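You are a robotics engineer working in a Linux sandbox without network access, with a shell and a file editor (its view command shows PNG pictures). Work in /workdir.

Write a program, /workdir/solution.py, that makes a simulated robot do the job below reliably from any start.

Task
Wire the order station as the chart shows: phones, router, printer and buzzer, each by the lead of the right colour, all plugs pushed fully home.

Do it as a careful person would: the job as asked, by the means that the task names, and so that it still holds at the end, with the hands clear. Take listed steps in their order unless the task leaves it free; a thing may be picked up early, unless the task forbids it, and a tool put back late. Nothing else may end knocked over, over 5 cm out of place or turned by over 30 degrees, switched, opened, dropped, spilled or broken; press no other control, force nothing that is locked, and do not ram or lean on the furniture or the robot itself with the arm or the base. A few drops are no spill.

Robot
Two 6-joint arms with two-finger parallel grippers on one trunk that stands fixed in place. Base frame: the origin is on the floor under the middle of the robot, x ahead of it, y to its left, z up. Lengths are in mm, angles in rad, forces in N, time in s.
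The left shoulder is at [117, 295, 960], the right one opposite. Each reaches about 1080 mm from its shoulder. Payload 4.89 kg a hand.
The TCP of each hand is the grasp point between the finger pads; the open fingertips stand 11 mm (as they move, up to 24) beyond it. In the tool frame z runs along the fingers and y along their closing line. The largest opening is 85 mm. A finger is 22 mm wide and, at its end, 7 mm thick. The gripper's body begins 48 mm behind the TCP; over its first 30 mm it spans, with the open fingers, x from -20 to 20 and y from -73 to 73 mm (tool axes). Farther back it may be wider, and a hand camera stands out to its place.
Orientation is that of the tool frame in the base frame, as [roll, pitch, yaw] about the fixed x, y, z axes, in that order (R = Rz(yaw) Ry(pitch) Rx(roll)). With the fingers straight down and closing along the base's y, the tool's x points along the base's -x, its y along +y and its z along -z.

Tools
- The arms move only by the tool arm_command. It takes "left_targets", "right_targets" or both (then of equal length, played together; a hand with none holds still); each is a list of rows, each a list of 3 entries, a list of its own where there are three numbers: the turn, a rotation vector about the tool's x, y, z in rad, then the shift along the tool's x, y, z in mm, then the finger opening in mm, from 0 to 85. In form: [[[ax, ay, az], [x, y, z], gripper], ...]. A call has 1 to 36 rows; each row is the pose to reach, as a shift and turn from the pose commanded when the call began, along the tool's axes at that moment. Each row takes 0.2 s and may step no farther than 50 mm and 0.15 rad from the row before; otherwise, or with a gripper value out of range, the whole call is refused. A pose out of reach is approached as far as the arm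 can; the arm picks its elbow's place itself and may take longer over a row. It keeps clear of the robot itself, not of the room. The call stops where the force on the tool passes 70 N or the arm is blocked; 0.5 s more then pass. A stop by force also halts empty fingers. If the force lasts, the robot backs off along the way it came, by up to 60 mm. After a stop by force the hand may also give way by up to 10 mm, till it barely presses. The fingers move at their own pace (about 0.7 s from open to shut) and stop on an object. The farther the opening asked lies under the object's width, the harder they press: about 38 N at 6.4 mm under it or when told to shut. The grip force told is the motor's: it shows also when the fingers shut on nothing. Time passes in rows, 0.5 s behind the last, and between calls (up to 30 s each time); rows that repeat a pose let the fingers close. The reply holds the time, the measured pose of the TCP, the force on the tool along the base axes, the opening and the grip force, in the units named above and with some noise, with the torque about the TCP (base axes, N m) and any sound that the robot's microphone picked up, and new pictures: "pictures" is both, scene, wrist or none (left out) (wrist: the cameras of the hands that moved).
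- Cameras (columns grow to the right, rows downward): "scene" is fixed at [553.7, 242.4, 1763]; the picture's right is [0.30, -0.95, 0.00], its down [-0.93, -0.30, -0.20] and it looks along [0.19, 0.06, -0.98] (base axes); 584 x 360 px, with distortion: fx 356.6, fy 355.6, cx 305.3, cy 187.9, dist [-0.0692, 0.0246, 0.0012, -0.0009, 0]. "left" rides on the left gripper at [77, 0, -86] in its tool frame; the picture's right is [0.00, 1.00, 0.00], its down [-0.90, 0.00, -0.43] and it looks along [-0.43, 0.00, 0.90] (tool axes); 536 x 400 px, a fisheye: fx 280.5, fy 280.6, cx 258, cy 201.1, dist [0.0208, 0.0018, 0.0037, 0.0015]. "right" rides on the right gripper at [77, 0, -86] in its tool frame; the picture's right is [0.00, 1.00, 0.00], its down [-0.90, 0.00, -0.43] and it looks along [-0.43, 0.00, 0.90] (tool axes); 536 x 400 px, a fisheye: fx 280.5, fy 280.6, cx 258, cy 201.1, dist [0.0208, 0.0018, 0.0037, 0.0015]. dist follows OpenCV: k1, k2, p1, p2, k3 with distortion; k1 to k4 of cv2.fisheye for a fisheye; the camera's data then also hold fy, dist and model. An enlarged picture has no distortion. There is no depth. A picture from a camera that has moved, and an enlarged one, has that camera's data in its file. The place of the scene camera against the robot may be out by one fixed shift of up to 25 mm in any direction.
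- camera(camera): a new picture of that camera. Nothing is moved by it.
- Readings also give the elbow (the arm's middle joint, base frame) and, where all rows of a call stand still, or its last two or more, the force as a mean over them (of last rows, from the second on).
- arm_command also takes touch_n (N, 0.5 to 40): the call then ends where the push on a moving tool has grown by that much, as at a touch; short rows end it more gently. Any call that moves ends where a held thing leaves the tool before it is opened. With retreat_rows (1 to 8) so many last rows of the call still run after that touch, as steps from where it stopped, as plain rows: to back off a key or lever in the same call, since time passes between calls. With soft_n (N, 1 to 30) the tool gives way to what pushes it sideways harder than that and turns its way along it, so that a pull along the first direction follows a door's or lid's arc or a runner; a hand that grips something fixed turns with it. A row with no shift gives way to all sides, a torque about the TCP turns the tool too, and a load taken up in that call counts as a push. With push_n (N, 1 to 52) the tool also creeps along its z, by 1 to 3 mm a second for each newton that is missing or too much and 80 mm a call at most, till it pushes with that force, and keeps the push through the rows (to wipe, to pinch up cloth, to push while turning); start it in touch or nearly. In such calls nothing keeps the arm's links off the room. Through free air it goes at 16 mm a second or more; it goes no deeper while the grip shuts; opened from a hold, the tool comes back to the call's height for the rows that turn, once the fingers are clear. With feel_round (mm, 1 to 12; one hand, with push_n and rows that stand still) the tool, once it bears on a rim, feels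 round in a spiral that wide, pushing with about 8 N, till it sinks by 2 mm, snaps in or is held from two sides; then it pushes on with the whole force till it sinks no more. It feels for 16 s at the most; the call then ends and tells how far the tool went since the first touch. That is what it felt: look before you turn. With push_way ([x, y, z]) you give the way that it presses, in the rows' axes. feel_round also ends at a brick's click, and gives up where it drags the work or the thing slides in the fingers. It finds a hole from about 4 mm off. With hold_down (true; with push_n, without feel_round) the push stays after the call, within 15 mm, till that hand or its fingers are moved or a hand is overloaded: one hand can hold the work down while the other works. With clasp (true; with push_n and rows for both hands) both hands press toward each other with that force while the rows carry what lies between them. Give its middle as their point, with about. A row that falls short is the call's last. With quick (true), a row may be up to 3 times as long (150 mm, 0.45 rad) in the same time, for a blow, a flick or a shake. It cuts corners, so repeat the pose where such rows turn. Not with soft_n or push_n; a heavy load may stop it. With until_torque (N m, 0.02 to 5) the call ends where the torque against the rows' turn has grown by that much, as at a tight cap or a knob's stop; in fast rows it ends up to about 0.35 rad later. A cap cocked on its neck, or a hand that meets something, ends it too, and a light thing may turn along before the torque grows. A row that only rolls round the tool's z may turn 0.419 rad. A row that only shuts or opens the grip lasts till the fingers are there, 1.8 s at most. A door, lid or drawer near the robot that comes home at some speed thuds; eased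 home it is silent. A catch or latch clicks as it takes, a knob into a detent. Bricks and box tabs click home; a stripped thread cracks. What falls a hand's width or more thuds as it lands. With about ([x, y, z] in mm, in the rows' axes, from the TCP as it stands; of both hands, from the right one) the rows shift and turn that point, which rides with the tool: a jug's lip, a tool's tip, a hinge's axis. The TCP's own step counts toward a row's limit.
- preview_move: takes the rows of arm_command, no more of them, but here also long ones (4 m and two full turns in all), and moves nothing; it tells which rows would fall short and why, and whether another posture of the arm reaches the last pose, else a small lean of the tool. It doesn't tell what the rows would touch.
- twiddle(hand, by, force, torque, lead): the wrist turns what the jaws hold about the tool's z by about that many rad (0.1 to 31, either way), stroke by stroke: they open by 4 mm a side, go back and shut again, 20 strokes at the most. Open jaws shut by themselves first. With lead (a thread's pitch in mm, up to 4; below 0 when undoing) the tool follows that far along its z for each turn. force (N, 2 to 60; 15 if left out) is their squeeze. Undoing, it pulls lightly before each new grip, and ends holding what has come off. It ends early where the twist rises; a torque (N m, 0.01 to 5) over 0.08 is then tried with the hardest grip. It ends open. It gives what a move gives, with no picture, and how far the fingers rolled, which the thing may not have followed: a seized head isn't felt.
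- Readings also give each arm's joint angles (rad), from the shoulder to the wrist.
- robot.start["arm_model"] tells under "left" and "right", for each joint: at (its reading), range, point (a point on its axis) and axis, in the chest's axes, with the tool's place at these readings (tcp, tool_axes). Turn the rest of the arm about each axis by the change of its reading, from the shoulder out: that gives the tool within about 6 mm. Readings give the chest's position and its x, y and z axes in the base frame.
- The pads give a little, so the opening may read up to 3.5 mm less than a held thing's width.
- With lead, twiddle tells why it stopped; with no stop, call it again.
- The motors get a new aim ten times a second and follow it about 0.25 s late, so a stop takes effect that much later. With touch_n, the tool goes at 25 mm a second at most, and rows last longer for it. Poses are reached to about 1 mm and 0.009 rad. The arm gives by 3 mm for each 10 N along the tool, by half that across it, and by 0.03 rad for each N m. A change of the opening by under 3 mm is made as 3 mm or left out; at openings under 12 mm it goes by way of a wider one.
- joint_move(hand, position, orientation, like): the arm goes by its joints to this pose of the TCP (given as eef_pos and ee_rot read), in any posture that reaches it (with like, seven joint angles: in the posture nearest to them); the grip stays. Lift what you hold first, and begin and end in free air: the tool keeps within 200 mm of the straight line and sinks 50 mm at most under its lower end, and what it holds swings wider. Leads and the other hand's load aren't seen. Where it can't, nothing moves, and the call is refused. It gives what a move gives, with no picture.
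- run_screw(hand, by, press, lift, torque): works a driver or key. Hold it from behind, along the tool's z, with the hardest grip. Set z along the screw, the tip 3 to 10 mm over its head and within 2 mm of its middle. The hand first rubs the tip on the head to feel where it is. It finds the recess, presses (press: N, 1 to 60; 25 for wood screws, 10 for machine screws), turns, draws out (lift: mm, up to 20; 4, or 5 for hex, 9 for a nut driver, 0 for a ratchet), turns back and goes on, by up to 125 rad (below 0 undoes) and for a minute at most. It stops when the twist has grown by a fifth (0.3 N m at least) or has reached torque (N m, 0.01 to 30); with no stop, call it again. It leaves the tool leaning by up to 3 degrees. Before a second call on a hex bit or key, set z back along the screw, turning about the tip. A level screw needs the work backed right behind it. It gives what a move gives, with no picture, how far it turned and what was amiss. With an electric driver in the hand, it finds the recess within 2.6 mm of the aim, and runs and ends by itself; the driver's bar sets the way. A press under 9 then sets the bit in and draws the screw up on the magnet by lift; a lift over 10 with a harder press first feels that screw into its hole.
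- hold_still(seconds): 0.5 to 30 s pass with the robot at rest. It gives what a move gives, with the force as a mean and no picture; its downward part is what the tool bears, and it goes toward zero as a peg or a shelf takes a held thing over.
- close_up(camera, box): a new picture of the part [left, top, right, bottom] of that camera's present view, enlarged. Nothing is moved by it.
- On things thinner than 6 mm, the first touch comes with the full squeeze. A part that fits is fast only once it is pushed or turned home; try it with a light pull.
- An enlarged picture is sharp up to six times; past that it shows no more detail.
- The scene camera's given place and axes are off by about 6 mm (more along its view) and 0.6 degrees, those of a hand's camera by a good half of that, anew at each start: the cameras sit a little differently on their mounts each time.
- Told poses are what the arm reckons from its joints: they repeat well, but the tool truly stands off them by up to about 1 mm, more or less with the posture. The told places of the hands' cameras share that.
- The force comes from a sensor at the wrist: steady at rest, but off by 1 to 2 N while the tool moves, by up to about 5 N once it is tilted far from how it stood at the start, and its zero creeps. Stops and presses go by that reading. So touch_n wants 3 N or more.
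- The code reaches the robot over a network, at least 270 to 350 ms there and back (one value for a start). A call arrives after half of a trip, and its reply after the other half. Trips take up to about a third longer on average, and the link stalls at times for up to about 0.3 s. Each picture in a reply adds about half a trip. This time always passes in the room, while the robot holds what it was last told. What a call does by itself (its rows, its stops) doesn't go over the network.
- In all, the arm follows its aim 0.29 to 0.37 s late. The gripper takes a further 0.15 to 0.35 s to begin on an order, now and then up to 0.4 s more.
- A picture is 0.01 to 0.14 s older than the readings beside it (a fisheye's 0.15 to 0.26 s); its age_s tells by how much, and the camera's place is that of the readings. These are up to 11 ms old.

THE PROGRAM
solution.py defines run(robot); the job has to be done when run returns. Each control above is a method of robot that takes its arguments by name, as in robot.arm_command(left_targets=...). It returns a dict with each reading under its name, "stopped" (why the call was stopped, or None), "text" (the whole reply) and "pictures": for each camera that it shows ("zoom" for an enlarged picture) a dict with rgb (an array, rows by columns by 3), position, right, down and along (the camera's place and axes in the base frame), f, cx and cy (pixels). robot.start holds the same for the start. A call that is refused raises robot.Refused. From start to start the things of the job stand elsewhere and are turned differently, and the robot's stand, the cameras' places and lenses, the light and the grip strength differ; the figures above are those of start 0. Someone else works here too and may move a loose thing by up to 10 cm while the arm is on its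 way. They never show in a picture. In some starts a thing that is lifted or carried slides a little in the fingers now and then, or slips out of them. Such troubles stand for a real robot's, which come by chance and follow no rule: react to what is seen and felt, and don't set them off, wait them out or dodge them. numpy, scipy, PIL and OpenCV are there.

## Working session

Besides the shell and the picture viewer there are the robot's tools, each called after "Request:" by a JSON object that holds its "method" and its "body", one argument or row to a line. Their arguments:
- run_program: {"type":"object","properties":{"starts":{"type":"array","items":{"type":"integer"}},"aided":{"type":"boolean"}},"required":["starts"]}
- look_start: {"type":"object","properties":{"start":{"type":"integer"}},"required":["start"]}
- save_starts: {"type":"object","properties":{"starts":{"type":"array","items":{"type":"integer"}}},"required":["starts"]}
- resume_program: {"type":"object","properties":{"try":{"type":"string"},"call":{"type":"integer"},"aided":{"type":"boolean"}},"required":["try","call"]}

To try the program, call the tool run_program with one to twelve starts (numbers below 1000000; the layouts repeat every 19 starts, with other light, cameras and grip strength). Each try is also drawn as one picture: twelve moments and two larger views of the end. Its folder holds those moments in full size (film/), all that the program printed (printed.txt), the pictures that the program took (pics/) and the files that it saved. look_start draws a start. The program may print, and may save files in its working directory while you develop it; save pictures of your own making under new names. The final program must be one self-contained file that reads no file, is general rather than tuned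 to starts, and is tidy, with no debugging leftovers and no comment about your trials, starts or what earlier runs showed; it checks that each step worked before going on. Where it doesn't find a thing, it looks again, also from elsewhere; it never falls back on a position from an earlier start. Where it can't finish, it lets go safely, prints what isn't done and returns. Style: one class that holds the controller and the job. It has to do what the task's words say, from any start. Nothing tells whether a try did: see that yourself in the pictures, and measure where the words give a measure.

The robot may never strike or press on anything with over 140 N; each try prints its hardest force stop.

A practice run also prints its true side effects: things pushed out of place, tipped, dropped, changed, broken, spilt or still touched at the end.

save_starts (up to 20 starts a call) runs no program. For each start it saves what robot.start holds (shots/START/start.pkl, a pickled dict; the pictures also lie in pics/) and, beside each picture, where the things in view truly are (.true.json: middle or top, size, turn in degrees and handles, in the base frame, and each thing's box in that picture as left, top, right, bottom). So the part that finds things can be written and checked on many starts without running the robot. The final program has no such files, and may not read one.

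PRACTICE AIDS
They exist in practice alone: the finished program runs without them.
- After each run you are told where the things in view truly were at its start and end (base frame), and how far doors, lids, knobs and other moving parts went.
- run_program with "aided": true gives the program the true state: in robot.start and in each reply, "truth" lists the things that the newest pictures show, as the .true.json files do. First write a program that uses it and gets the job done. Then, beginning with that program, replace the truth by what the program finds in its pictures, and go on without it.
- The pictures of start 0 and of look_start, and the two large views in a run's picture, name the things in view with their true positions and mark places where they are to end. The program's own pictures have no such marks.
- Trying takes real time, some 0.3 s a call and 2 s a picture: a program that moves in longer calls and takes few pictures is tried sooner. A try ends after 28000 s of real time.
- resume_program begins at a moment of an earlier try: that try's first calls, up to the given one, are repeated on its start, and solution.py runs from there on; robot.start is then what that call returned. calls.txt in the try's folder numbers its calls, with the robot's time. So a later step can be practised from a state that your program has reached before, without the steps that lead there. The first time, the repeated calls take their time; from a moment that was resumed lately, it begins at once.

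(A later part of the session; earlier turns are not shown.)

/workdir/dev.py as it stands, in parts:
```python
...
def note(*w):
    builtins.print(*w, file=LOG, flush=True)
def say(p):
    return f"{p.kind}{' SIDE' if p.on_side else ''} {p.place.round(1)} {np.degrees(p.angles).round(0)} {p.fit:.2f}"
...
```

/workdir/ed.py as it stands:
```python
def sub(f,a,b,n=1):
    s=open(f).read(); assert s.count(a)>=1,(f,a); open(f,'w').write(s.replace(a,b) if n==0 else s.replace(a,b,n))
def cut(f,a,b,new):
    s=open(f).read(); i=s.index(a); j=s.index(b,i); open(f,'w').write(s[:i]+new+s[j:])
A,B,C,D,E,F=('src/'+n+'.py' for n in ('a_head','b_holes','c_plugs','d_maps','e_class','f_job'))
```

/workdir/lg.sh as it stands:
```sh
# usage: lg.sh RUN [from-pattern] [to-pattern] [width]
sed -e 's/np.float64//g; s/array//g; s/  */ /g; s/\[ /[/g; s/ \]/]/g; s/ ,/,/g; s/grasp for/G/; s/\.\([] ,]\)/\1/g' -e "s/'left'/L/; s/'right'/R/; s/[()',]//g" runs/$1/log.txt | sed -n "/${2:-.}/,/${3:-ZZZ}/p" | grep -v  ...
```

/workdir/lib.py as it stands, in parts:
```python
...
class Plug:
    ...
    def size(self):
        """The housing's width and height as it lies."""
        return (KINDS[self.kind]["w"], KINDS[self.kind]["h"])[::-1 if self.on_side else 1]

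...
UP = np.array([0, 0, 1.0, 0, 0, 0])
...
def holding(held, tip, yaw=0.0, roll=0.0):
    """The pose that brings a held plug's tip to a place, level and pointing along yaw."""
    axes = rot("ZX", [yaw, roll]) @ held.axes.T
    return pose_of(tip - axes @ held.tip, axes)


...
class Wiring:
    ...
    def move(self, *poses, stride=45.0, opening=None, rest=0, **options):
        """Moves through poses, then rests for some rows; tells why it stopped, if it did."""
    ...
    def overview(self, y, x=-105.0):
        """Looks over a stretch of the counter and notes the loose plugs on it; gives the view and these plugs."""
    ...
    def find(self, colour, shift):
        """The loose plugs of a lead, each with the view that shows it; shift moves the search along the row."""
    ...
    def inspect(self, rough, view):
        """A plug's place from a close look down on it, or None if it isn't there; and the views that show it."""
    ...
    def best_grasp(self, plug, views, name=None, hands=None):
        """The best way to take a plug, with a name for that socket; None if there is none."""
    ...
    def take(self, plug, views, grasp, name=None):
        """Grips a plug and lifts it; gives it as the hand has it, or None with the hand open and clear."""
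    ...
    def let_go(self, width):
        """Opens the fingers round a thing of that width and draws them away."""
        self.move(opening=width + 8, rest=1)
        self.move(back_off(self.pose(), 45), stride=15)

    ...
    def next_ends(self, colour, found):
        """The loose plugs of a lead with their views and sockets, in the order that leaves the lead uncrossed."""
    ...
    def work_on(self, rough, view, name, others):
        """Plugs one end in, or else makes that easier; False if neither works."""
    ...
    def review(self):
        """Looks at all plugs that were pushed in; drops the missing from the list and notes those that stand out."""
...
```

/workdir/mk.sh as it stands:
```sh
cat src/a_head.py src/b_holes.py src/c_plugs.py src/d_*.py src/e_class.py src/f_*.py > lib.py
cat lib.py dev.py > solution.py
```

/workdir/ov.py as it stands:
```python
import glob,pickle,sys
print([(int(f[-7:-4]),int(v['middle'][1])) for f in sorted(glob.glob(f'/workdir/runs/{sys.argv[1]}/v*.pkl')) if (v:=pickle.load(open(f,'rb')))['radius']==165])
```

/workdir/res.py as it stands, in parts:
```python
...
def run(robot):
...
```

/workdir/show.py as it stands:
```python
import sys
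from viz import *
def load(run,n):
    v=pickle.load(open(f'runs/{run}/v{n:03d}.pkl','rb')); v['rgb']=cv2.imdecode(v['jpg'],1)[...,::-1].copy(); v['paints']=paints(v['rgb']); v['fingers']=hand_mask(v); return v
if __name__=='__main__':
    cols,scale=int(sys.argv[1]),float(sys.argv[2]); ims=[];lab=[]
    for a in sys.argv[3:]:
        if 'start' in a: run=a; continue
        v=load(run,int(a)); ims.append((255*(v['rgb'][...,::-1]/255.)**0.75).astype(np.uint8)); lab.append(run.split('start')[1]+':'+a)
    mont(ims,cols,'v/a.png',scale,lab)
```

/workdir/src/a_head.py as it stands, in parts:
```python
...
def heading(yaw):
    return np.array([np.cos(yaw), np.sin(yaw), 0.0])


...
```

View /workdir/v/b.png

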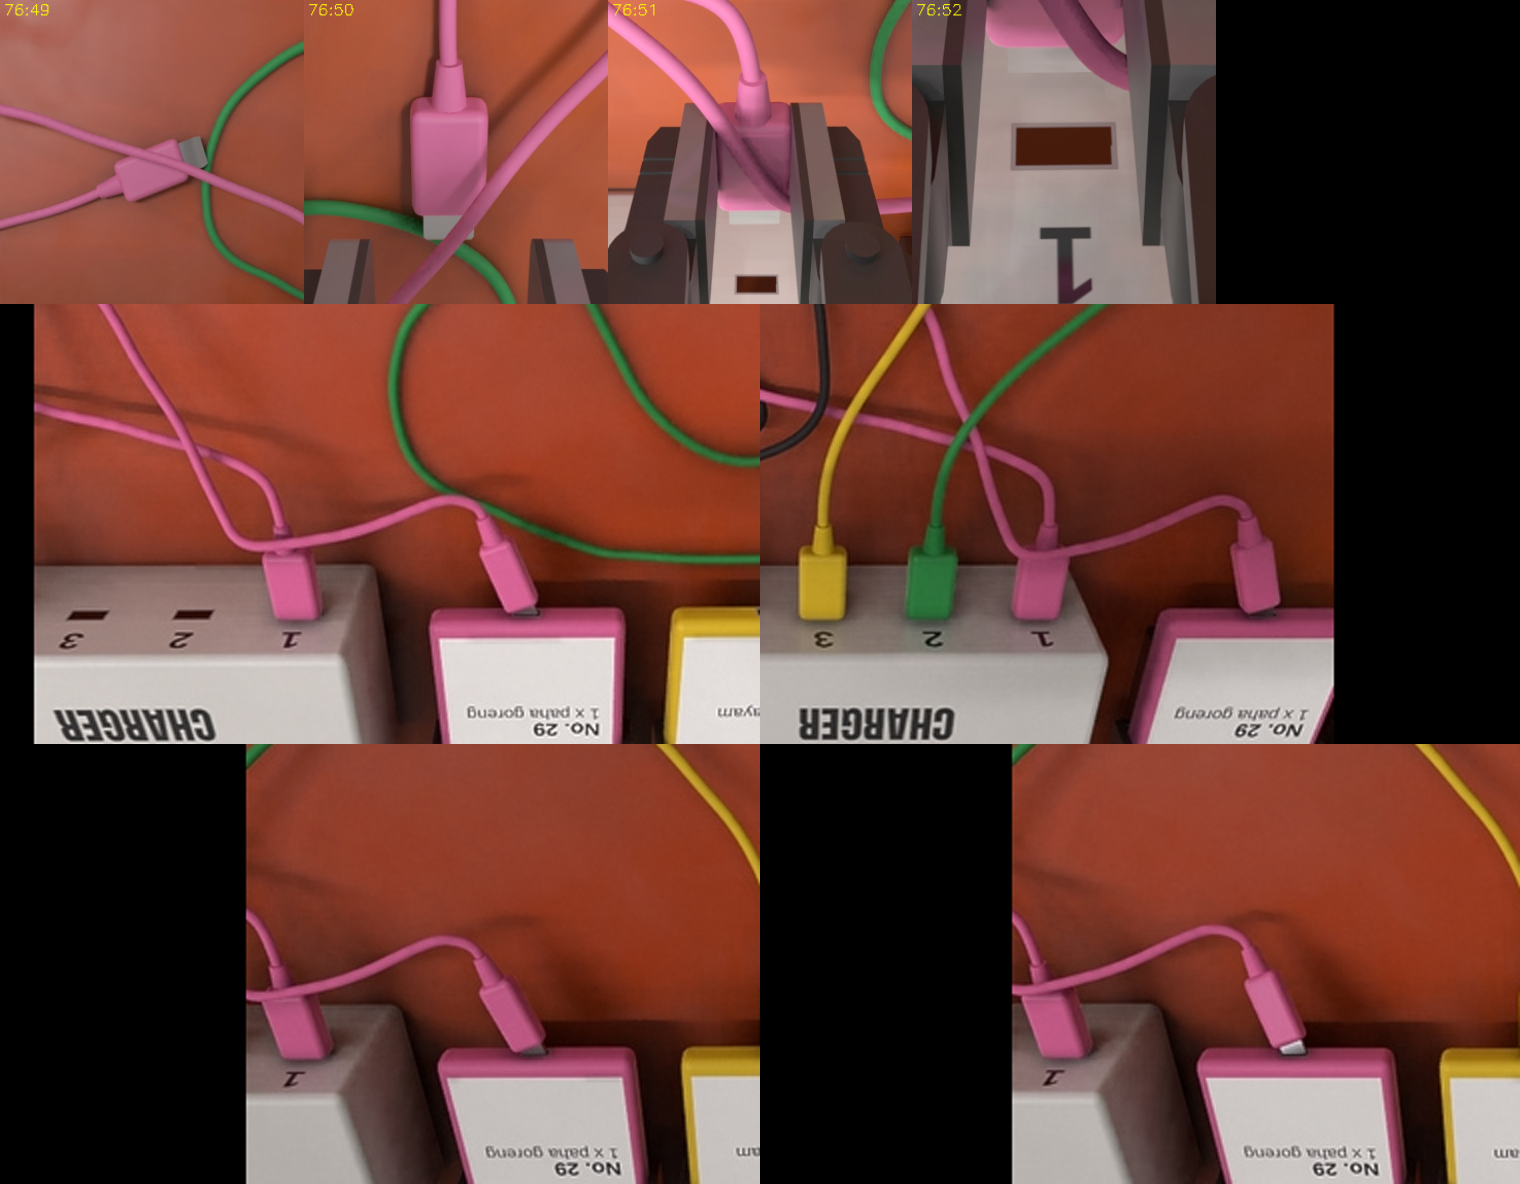

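View /workdir/v/a.png

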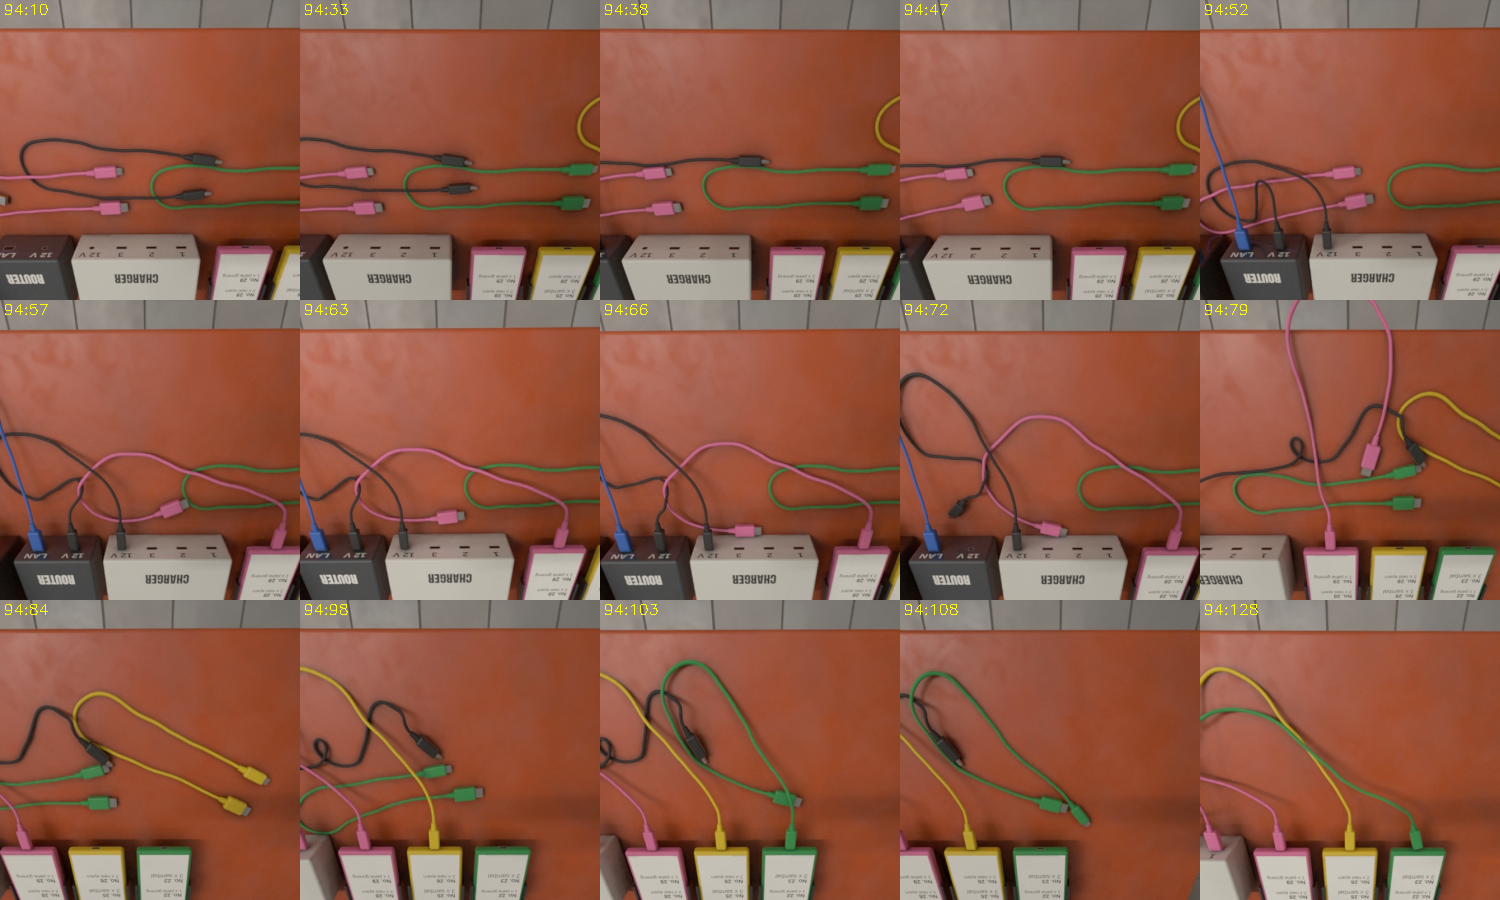

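```bash
cd /workdir && grep -n -A4 "regrip" runs/023_start76/log.txt | cut -c1-170 | grep -v review; grep -n "review" runs/023_start76/log.txt | head -1 | sed 's/np.float64//g'; grep -c . runs/023_start76/calls.txt; sed -n '270,316p' runs/023_start76/calls.txt | cut -c1-140 | head -30; ls runs/023_start76 | grep -v pkl
```

```text
156:  regrip 0.0 [ 0.2 -1.2 -0.2]
158:  regrip 0.0 [-0.1 -1.1  0.4]
160:  regrip 0.0 [-0.  -1.7  0.4]
162-END ['pink phone'] 727.1 real 1320 cpu 54
155:[76][77][78]review [('buzzer BELL', [0.5, -1.1], (0.48)), ('printer BELL', [-0.5, -0.5], (0.97)), ('printer LAN', [0.3, -0.6], (0.87)), ('router LAN', [-0.1, -0.4], (0.73)), ('router 12 V', [0.9, -0.3], (0.32)), ('charger 12 V', [-0.2, 0.3], (0.54)), ('charger 1', [-0.1, 0.1], (0.78)), ('charger 3', [0.0, -0.2], (0.93)), ('charger 2', [0.2, -0.1], (0.8)), ('pink phone', [-3.2, -5.6], (0.61)), ('yellow phone', [0.3, 0.2], (0.69)), ('green phone', [0.8, 0.2], (0.73))]
316
270 629.7 s arm_command
271 630.1 s close_up
272 632.4 s arm_command
273 636.1 s arm_command
274 638.0 s arm_command
275 639.9 s arm_command
276 641.7 s arm_command
277 646.2 s arm_command
278 646.5 s close_up
279 649.7 s arm_command
280 650.2 s close_up
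281 653.6 s arm_command
282 654.0 s close_up
283 656.8 s arm_command
284 660.1 s arm_command
285 662.1 s arm_command
286 664.0 s arm_command
287 665.8 s arm_command
288 669.6 s arm_command
289 670.1 s close_up
290 673.3 s arm_command
291 673.7 s close_up
292 677.1 s arm_command
293 677.4 s close_up
294 680.2 s arm_command
295 683.5 s arm_command
296 685.6 s arm_command
297 687.6 s arm_command
298 689.5 s arm_command
299 693.2 s arm_command
calls.txt
film
film.png
log.txt
pics
printed.txt
solution.py
```

```bash
cd /workdir && python3 lg2.py 023_start107 50 | cut -c1-210;  python3 ov.py 023_start107
```

```text
 OK
shares {green yellow}
53 yel usb-c(-175,396,5;101°.89) usb-a(-131,404,5;108°.87) G0.0 G0.0 g high OK
64 yel 
65 yel usb-c(-219,351,4;83°.82) G12.78 slide(6,0.1)>-154,352
67 yel usb-c(-180,349,4;68°.90) G0.24 G0.1 g OK
72 gre usb-a(-86,299,5;74°.74) usb-aS(-106,268,8;94°.61) G0.81 G0.0 g high OK
79 gre usb-c(-182,123,4;-137°.63) seen:usb-c(-182,120,5;-147°.53) G1.46 hov:usb-c(-185,122,4;-143°.17)
88 gre usb-c(-184,119,5;-146°.49) seen:usb-c(-184,119,5;-147°.54) G1.79 hov:usb-c(-186,124,4;-134°.36)
97 gre usb-c(-182,121,5;-143°.47) seen:usb-c(-182,120,5;-146°.53) G2.07 slide(6,0.1)>-182,90
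101 gre usb-c(-185,95,4;-129°.77) G1.3 G0.88 g
STOPPED pop [-88. 330. 55. -0. 0. 0.] held0.66,[4,1,1],[0,-1,8] NO[3.5] held0.62,[1,0,0],[0,-5,2] NO[4.1] held0.46,[1,0,0],[0,-7,1] NO[5.6] held0.53,[-2,0,2],[0,-5,6] NO[4.3] held0.49,[0,0,1],[0,-3,0] NO[9.1] h
114 review router 12 V:2.1,-0.2/0.37 charger 1:-1.3,2.6/0.84 charger 3:0.0,0.0/0.0 charger 2:0.0,0.0/0.0
121 gre usb-c(-118,329,4;-39°.87) usb-cS(-50,92,7;-71°.48) G5.38 push(-4,0.05)>-128,313
125 gre usb-c(-112,297,4;13°.74) usb-cS(-51,77,6;-72°.64) yellow:usb-a(-64,31,5;-120°.46) seen:usb-aS(-65,31,8;-108°.25) G2.09 G2.17 g NO[5.1] held0.59,[0,0,2],[-1,-7,12] NO[7.1] held0.48,[0,0,0],[0,0,0] NO[2.3
140 gre usb-c(-102,320,5;-18°.89) usb-a(-80,109,5;-86°.65) G0.93 G0.79 g OK regrip
STOPPED pop [-49. 329. 37. -0. -0. 0.] unplugFalse hoist
STOPPED pop [-89. 394. 390. -0. 0. 1.] high OK
149 review router 12 V:2.0,-0.4/0.37 charger 1:-1.1,1.9/0.85 yellow phone:0.0,0.0/0.0
150 gre usb-a(-92,270,5;97°.60) G0.93 hov:usb-a(-94,270,9;97°.63) G0.93 g high
STOPPED pop [-90. 21. 105. -0. 0. 0.] OK
157 review router 12 V:2.1,-0.1/0.36 charger 1:-1.1,1.7/0.82 green phone:0.0,0.0/0.0
158 gre usb-cS(-29,208,6;80°.75) G2.56 slide(6,0.1)>-70,219
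STOPPED stopped in row 7 left hand: the force on the tool passed its limit at 70 N the readings are from after the stop; the commanded pose is now the
SHORT stopped in row 7 left hand: the force on the tool passed its limit at 70 N the readings are from after the stop; the commanded pose is now the m
160 gre usb-c(-24,213,4;77°.72) G- push(-11,0.4)>-66,223
162 gre usb-cS(-71,218,6;99°.66) seen:usb-c(-71,218,4;96°.54) G1.09 hov:usb-c(-72,220,4;97°.57) G0.24 g lay[-79 231]
165 gre usb-cS(-76,229,7;89°.76) G1.1 G0.77 GRIP14.0/13.0f1 held0.83,[0,1,0],[0,8,0] OK
172 review router 12 V:2.1,-0.1/0.37 charger 1:-1.0,1.7/0.85
179 yel usb-a(-152,259,5;99°.87) usb-cS(-75,36,6;-134°.43) G0.02 G0.0 g high
STOPPED pop [-90. -19. 106. -0. -0. 0.] OK
186 review router 12 V:2.4,-0.1/0.39 charger 1:-1.0,1.6/0.84 green phone:0.0,0.0/0.0
187 yel usb-c(-131,41,4;-142°.79) G2.71 slide(6,0.1)>-152,27
189 yel usb-c(-154,26,5;-142°.73) G2.22 G1.53 g OK
200 gre usb-c(-55,148,4;-87°.47) seen:usb-c(-57,147,5;-87°.52) G-
STOPPED pop [-53. 147. 16. -0. -0. 0.] slide(6,0.1)>-92,132 z5.4
204 review router 12 V:2.4,-0.3/0.39 charger 1:-1.2,0.4/0.84 pink phone:0.0,0.0/0.0
211 gre 
218 gre  regrip
STOPPED pop [-49. 20. 38. -0. 0. 0.] unplugFalse hoist
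STOPPED pop [-87. 238. 376. -0. -0. 1.]
STOPPED pop [-98. 371. 540. -1. -0. 1.] high OK
223 review router 12 V:2.3,-0.4/0.38 charger 1:-1.3,0.1/0.81 charger 3:0.0,0.0/0.0 yellow phone:-7.4,0.0/0.04
224 gre usb-cS(-91,156,6;158°.79) GL3.76 GL2.97 g lay[-91 178]
227 gre usb-c(-116,181,4;90°.75) G1.0 G0.6 g OK
234 review router 12 V:2.3,-0.2/0.39 charger 1:-1.1,0.2/0.84
235 pin usb-c(-50,118,4;-12°.76) G0.67 G0.43 STOP[10 -2 2] g held0.95,[-3,1,0],[0,0,0] OK
240 yel usb-a(-119,373,5;153°.85) usb-c(-118,252,5;68°.56) G0.0 G0.0 g high OK
245 yel usb-c(-120,232,4;68°.89) G0.24 G0.07 g OK
252 review router 12 V:2.2,0.0/0.39 charger 1:-1.6,1.0/0.84 charger 2:0.6,2.3/0.77
END [] 1762.9 real 4152 cpu 149
[(8, 60), (9, 300), (10, 20), (11, -336), (16, -218), (22, -242), (27, -239), (32, 92), (37, 99), (42, -24), (47, -25), (52, 273), (53, 399), (58, 395), (59, 440), (60, 175), (61, -44), (62, -264), (63, -400), (64, 440), (65, 308), (67, 421), (72, 284), (77, 268), (78, 440), (79, 48), (82, 122), (83, 342), (84, -97), (85, 440), (86, -317), (87, -400), (88, 440), (91, 330), (92, 440), (93, 110), (94, -110), (95, -330), (96, -400), (97, 440), (99, 330), (100, 440), (101, 110), (112, -270), (113, -30), (114, 240), (115, 269), (116, 440), (117, 49), (118, -170), (119, -390), (120, -400), (121, 440), (123, 397), (124, 440), (125, 177), (126, 60), (139, 89), (140, 309), (147, -270), (148, -30), (149, 240), (150, 269), (155, -270), (156, -30), (157, 240), (158, 330), (160, 207), (162, 213), (165, 232), (170, -270), (171, -30), (172, 240), (173, 149), (174, 369), (175, -70), (176, 440), (177, -290), (178, -400), (179, 440), (184, -270), (185, -30), (186, 240), (187, 41), (189, 41), (194, 330), (195, 440), (196, 110), (197, -110), (198, -330), (199, -400), (200, 440), (202, -270), (203, -30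), (204, 240), (205, 330), (206, 440), (207, 110), (208, -110), (209, -330), (210, -400), (211, 440), (212, 400), (213, 440), (214, 180), (215, -40), (216, -260), (217, -400), (218, 440), (221, -270), (222, -30), (223, 240), (224, 155), (227, 175), (232, -270), (233, -30), (234, 240), (235, 118), (240, 311), (245, 251), (250, -270), (251, -30), (252, 240)]
```

```bash
cd /workdir && python3 show.py 4 0.72 023_start107 52 65 67 72 77 82 101 114
```

```text
(no output)
```

View /workdir/v/a.png

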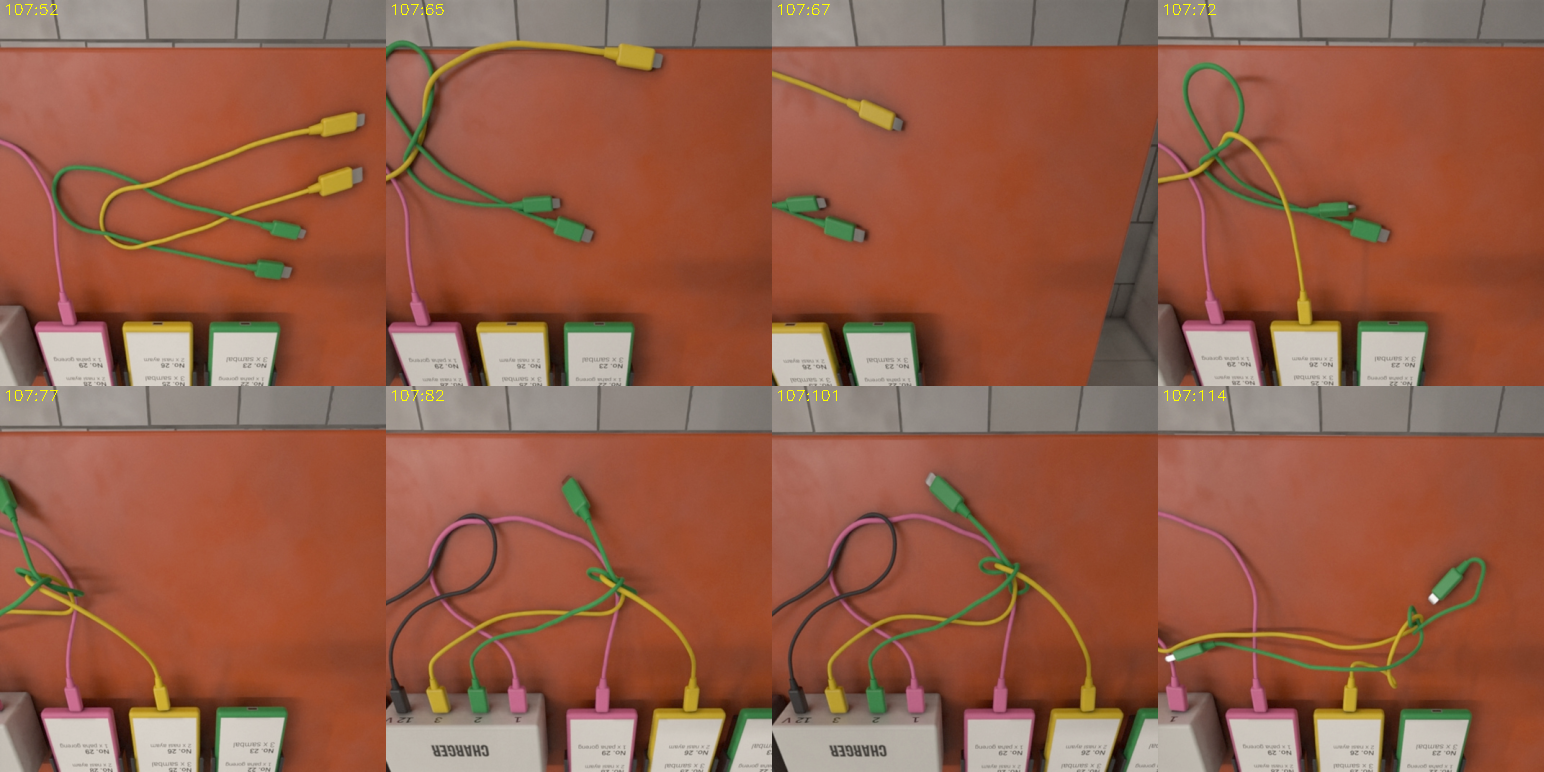

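```bash
cd /workdir && grep -n "def outline" -A22 src/c_plugs.py | sed -n 12,16p; grep -A3 "index 5" runs/023_start84/log.txt | head; grep -B6 "IndexError" runs/023_start84/log.txt | cut -c1-150
cat > e7.py <<'E'
def do(w,c,name,high=False):
    sw=w.swing
    if not high: w.swing=lambda *a,**k:None
    w.secure=lambda *a:False
    for _ in range(5):
        if name in w.seated: break
        found=w.find(c,0)
        note(c, round(w.reply["time_s"]), [say(p) for p,_ in found])
        for plug,view,n in w.next_ends(c,found):
            if n==name: w.work_on(plug,view,name,[o for o in found if o[0] is not plug])
    w.swing=sw
    w.overview(200)
def experiment(w):
    w.opening[w.hand]=85
    w.overview(350)
    for c,n in (('yellow','yellow phone'),('green','green phone'),('yellow','charger 3'),('green','charger 2')): do(w,c,n)
    w.review()
E
python3 res.py e7.py 023_start107 52
```

```text
119-        run = np.r_[0, np.cumsum(np.linalg.norm(sides, axis=1))]
120-        for at in np.arange(0.3, run[-1], 0.7 * per_mm):
121-            i = np.searchsorted(run, at) - 1
122-            share = (at - run[i]) / (run[i + 1] - run[i])
123-            pixel = (pixels[k][ring[i]] + share * sides[i]).tolist()
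IndexError: index 5 is out of bounds for axis 0 with size 5

[79]green 655 ['usb-c [-54.4 393.5   4.3] [50. -3. -0.] 0.83', 'usb-a [-67.  432.    4.7] [78. -6. -1.] 0.82']
[80]  seen usb-a [-67.5 432.    4.5] [78. -2.  0.] 0.96
  File "solution.py", line 347, in edges_near
    points, normals, part, per_mm = outline(view, plug)
                                    ~~~~~~~^^^^^^^^^^^^
  File "solution.py", line 335, in outline
    share = (at - run[i]) / (run[i + 1] - run[i])
                             ~~~^^^^^^^
IndexError: index 5 is out of bounds for axis 0 with size 5
023_start107 call 182 time 380.0
```

```bash
cd /workdir && python3 -c "
from ed import *
sub(C,'np.arange(0.3, run[-1], 0.7 * per_mm)','np.arange(0.3, run[-1] - 0.01, 0.7 * per_mm)')" && python3 res.py e7.py 023_start107 52
```

```text
023_start107 call 182 time 380.0
```

Request:
{"method": "resume_program", "body": {
  "try": "023_start107",
  "call": 182
}}

```text
start 107: the program ran to its end; ended at 645 s after 123 calls; force stops 0; side effects: none; picture: runs/024_start107/film.png
truly, at the start (base frame, mm): green lead middle [718.0, 582.0, 744.0]; green plug middle [769.0, 700.0, 745.0], turned -7.0 degrees; green plug middle [727.0, 709.0, 745.0], turned -12.0 degrees; yellow lead middle [699.0, 623.0, 744.0]; yellow plug middle [684.0, 748.0, 745.0], turned 18.0 degrees; yellow plug middle [640.0, 739.0, 744.0], turned 11.0 degrees; pink lead middle [731.0, 211.0, 743.0]; pink plug middle [739.0, 320.0, 745.0], turned -3.0 degrees; pink plug middle [695.0, 320.0, 744.0], turned -3.0 degrees; black lead middle [682.0, 316.0, 742.0]; black plug middle [739.0, 432.0, 746.0], turned -16.0 degrees; black plug middle [697.0, 444.0, 746.0], turned -16.0 degrees; blue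 lead middle [716.0, -17.0, 744.0]; blue plug middle [770.0, 107.0, 746.0], turned -23.0 degrees; blue plug middle [740.0, 103.0, 746.0], turned -21.0 degrees; white lead middle [674.0, 9.0, 742.0]
truly, at the end (base frame, mm): green lead middle [732.0, 501.0, 768.0]; green plug middle [800.0, 365.0, 780.0], turned -90.0 degrees; green plug middle [797.0, 666.0, 775.0], turned -66.0 degrees; yellow lead middle [738.0, 460.0, 767.0]; yellow plug middle [800.0, 325.0, 780.0], turned -90.0 degrees; yellow plug middle [799.0, 583.0, 780.0], turned -90.0 degrees; pink lead middle [696.0, 405.0, 755.0]; pink plug middle [800.0, 405.0, 780.0], turned -90.0 degrees; pink plug middle [799.0, 491.0, 780.0], turned -90.0 degrees; black lead middle [702.0, 313.0, 761.0]; black plug middle [801.0, 222.0, 779.0], turned -90.0 degrees; black plug middle [801.0, 285.0, 780.0], turned -90.0 degrees; blue lead middle [676.0, 140.0, 758.0]; blue plug middle [802.0, 102.0, 780.0], turned -90.0 degrees; blue plug middle [802.0, 174.0, 780.0], turned -90.0 degrees; white lead middle [676.0, 13.0, 758.0]
```

```bash
cd /workdir; python3 lg2.py 024_start107 | cut -c1-210;  python3 ov.py 024_start107; cat > ovs.py <<'E'
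import glob,pickle,sys,subprocess
run=sys.argv[1]; y=int(sys.argv[2])
ns=[str(int(f[-7:-4])) for f in sorted(glob.glob(f'/workdir/runs/{run}/v*.pkl')) if (v:=pickle.load(open(f,'rb')))['radius']==165 and int(v['middle'][1])==y]
subprocess.run(['python3','show.py',str(min(len(ns),4)),sys.argv[3] if len(sys.argv)>3 else '0.7',run]+ns)
E
python3 ovs.py 024_start107 200
```

```text
2 yel usb-c(-174,396,5;101°.88) usb-a(-130,404,5;108°.87) G1.09 G0.11 g OK
8 gre usb-c(-86,365,4;77°.80) usb-a(-45,355,5;82°.69) G1.49 G0.24 g OK
14 yel usb-a(-130,402,5;104°.87) G0.0 G0.0 g OK
20 gre usb-a(-46,337,5;83°.62) G- slide(0,0.25)>-91,342
22 gre usb-a(-54,339,5;86°.77) G- slide(6,0.1)>-89,344
24 gre usb-a(-63,340,5;87°.78) G- slide(6,0.1)>-93,345
26 gre usb-a(-71,341,5;89°.77) G1.41 G1.24 g OK
34 review router 12 V:2.4,-0.2/0.38 green phone:-3.7,-8.9/0.59
END [] 644.8 real 576
[(1, 350), (2, 399), (7, 200), (8, 360), (13, 200), (14, 403), (19, 200), (20, 346), (22, 337), (24, 338), (26, 340), (31, 200), (32, -270), (33, -30), (34, 240)]
```

View /workdir/v/a.png

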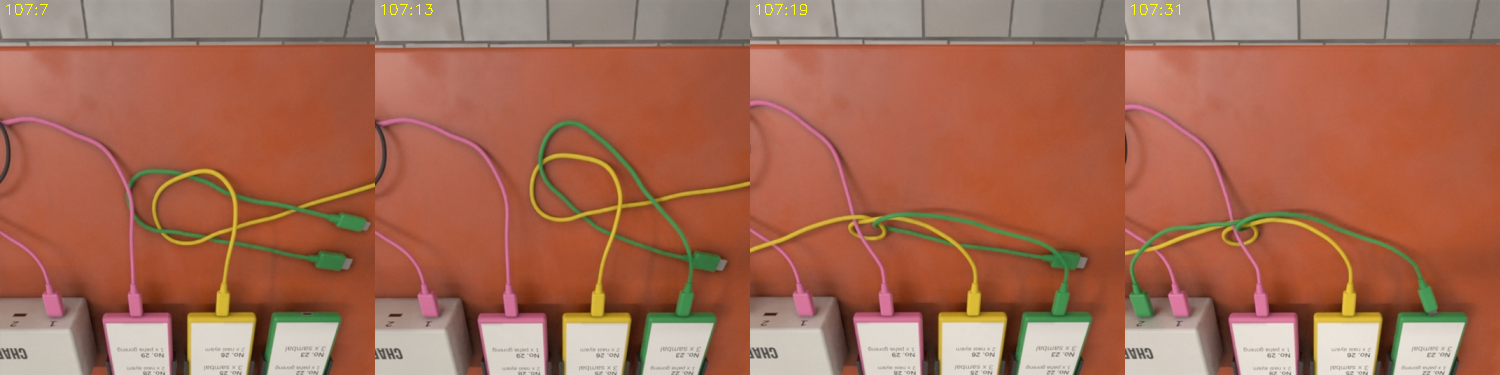

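```bash
cd /workdir && sed -i '/^def experiment/,$d' e7.py && cp e7.py e8.py && cat >> e8.py <<'E'
def peel(w):
    view,plugs=w.overview(330)
    rough=next(p for p in plugs if p.colour=='green' and p.place[0]<-65)
    plug,views=w.inspect(rough,view)
    held=w.take(plug,views,w.best_grasp(plug,views))
    w.move(w.pose()+25*UP)
    pose=holding(held,np.array([-146,374,held.size[1]/2+1])+heading(1.78)*np.linalg.norm(held.tip-held.place),1.78)
    w.move(pose+60*UP,stride=20); w.move(pose,stride=5,rest=1,touch_n=5); w.let_go(held.size[0])
    w.overview(200); w.overview(330)
def experiment(w):
    w.opening[w.hand]=85
    peel(w)
    for c,n in (('yellow','charger 3'),('yellow','yellow phone'),('green','charger 2'),('green','green phone')): do(w,c,n,True)
    w.review()
E
python3 res.py e8.py 023_start107 52
```

```text
023_start107 call 182 time 380.0
```

Request:
{"method": "resume_program", "body": {
  "try": "023_start107",
  "call": 182
}}

```text
start 107: the program ran to its end; ended at 701 s after 156 calls; force stops 1, the hardest at 77 N; side effects: none; picture: runs/025_start107/film.png
truly, at the start (base frame, mm): green lead middle [718.0, 582.0, 744.0]; green plug middle [769.0, 700.0, 745.0], turned -7.0 degrees; green plug middle [727.0, 709.0, 745.0], turned -12.0 degrees; yellow lead middle [699.0, 623.0, 744.0]; yellow plug middle [684.0, 748.0, 745.0], turned 18.0 degrees; yellow plug middle [640.0, 739.0, 744.0], turned 11.0 degrees; pink lead middle [731.0, 211.0, 743.0]; pink plug middle [739.0, 320.0, 745.0], turned -3.0 degrees; pink plug middle [695.0, 320.0, 744.0], turned -3.0 degrees; black lead middle [682.0, 316.0, 742.0]; black plug middle [739.0, 432.0, 746.0], turned -16.0 degrees; black plug middle [697.0, 444.0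, 746.0], turned -16.0 degrees; blue lead middle [716.0, -17.0, 744.0]; blue plug middle [770.0, 107.0, 746.0], turned -23.0 degrees; blue plug middle [740.0, 103.0, 746.0], turned -21.0 degrees; white lead middle [674.0, 9.0, 742.0]
truly, at the end (base frame, mm): green lead middle [778.0, 560.0, 790.0]; green plug middle [799.0, 369.0, 780.0], turned 77.0 degrees; green plug middle [798.0, 675.0, 780.0], turned -90.0 degrees; yellow lead middle [765.0, 556.0, 777.0]; yellow plug middle [756.0, 376.0, 753.0], turned -146.0 degrees; yellow plug middle [758.0, 562.0, 745.0], turned -153.0 degrees; pink lead middle [697.0, 420.0, 753.0]; pink plug middle [800.0, 405.0, 780.0], turned -90.0 degrees; pink plug middle [799.0, 491.0, 779.0], turned -90.0 degrees; black lead middle [705.0, 317.0, 762.0]; black plug middle [801.0, 222.0, 780.0], turned -91.0 degrees; black plug middle [801.0, 285.0, 780.0], turned -90.0 degrees; blue lead middle [676.0, 140.0, 758.0]; blue plug middle [802.0, 102.0, 780.0], turned -90.0 degrees; blue plug middle [802.0, 174.0, 780.0], turned -90.0 degrees; white lead middle [676.0, 13.0, 758.0]
```

```bash
cd /workdir; python3 lg2.py 025_start107 | cut -c1-210; python3 ovs.py 025_start107 200 0.65
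```

```text
 GL0.87 GL0.0 g
6 yel usb-c(-174,395,5;101°.87) usb-a(-128,405,5;109°.86) G1.57 G1.54 g high OK
12 yel usb-c(-174,351,5;85°.86) G1.92 G1.22 g OK
18 gre usb-c(-142,357,4;102°.87) usb-a(-108,354,5;109°.82) G0.23 G0.0 g high OK
24 gre usb-c(-139,146,4;53°.76) G2.51 slide(6,0.1)>-150,162 z6.2
26 gre usb-cS(-142,152,7;60°.57) push(-4,0.05)>-152,167 z7.3
28 gre usb-cS(-140,156,7;66°.61) GL3.6 GL3.22
STOPPED stopped in row 1 left hand: the force on the tool passed its limit at 77 N the readings are from after the stop; the commanded pose is now the
SHORT stopped in row 1 left hand: the force on the tool passed its limit at 77 N the readings are from after the stop; the commanded pose is now the m GRIP0.0/9.0f4
31 gre usb-c(-127,167,4;37°.90) G5.75 GL5.17 GL3.85 g lay[-127 188]
34 gre usb-c(-128,187,4;37°.89) G0.27 G0.1 g
STOPPED pop [-88. 329. 55. -0. -0. 0.] OK
STOPPED pop [-25. 328. 80. -0. -0. 0.]
42 review router 12 V:2.2,-0.4/0.35 charger 3:0.0,0.0/0.0 charger 2:-0.7,4.0/0.76 yellow phone:-1.5,-0.8/0.04
END [charger 3 yellow phone] 700.0 real 988
```

View /workdir/v/a.png

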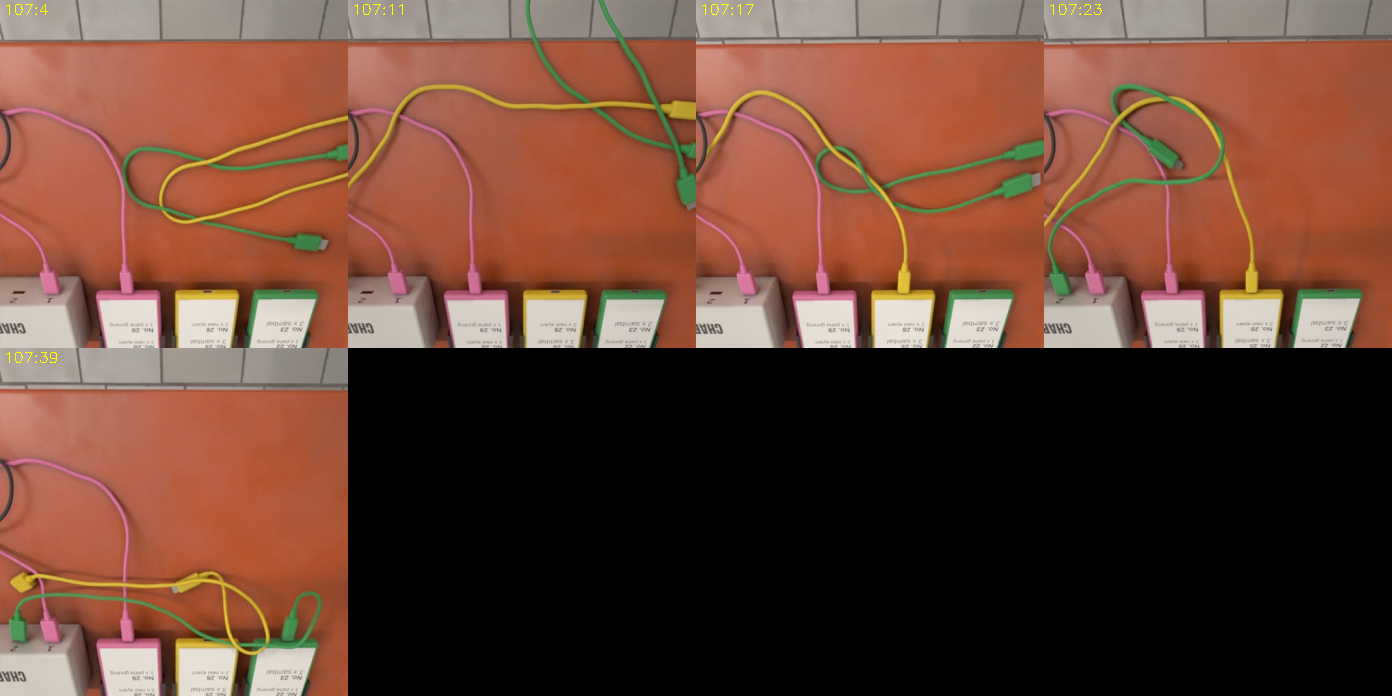

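```bash
cd /workdir && python3 - <<'E'
import glob,re,numpy as np
rows=[]
for f in sorted(glob.glob('runs/018_*/log.txt')+glob.glob('runs/023_*/log.txt')):
    l=[x for x in open(f) if 'review' in x][-1].replace('np.float64','')
    r=re.findall(r"\('([^']+)', \[(\S+), (\S+)\], \(?(-?[\d.]+)",l)
    mx=np.median([float(x[1]) for x in r]); 
    rows+=[(abs(float(y)),f[5:-8],n,round(float(x)-mx,1),float(y),float(q)) for n,x,y,q in r]
rows.sort(reverse=True)
for r in rows[:14]: print(*r[1:])
print(sorted((r[3],r[1],r[2]) for r in rows)[:8])
E
```

```text
023_start94 green phone 0.2 -4.4 0.57
023_start76 pink phone -6.0 -3.8 0.53
018_start60 green phone 0.6 -2.6 0.7
018_start60 charger 2 -0.1 2.6 0.8
018_start60 charger 1 -1.2 2.4 0.85
023_start107 charger 2 -0.3 2.3 0.77
023_start79 printer BELL -0.3 -1.5 0.95
023_start79 buzzer BELL -0.3 -1.3 0.45
023_start107 green phone 0.0 -1.3 0.69
018_start58 buzzer BELL 0.0 -1.3 0.39
023_start79 router LAN -0.1 -1.2 0.77
023_start79 printer LAN 0.2 -1.2 0.8
023_start76 buzzer BELL 0.7 -1.2 0.41
018_start69 green phone -0.4 -1.2 0.7
[(np.float64(-6.0), '023_start76', 'pink phone'), (np.float64(-2.4), '023_start107', 'charger 1'), (np.float64(-1.3), '023_start91', 'charger 1'), (np.float64(-1.2), '018_start60', 'charger 1'), (np.float64(-1.2), '023_start85', 'printer BELL'), (np.float64(-1.0), '023_start91', 'charger 3'), (np.float64(-1.0), '023_start91', 'router LAN'), (np.float64(-0.8), '018_start67', 'charger 1')]
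```

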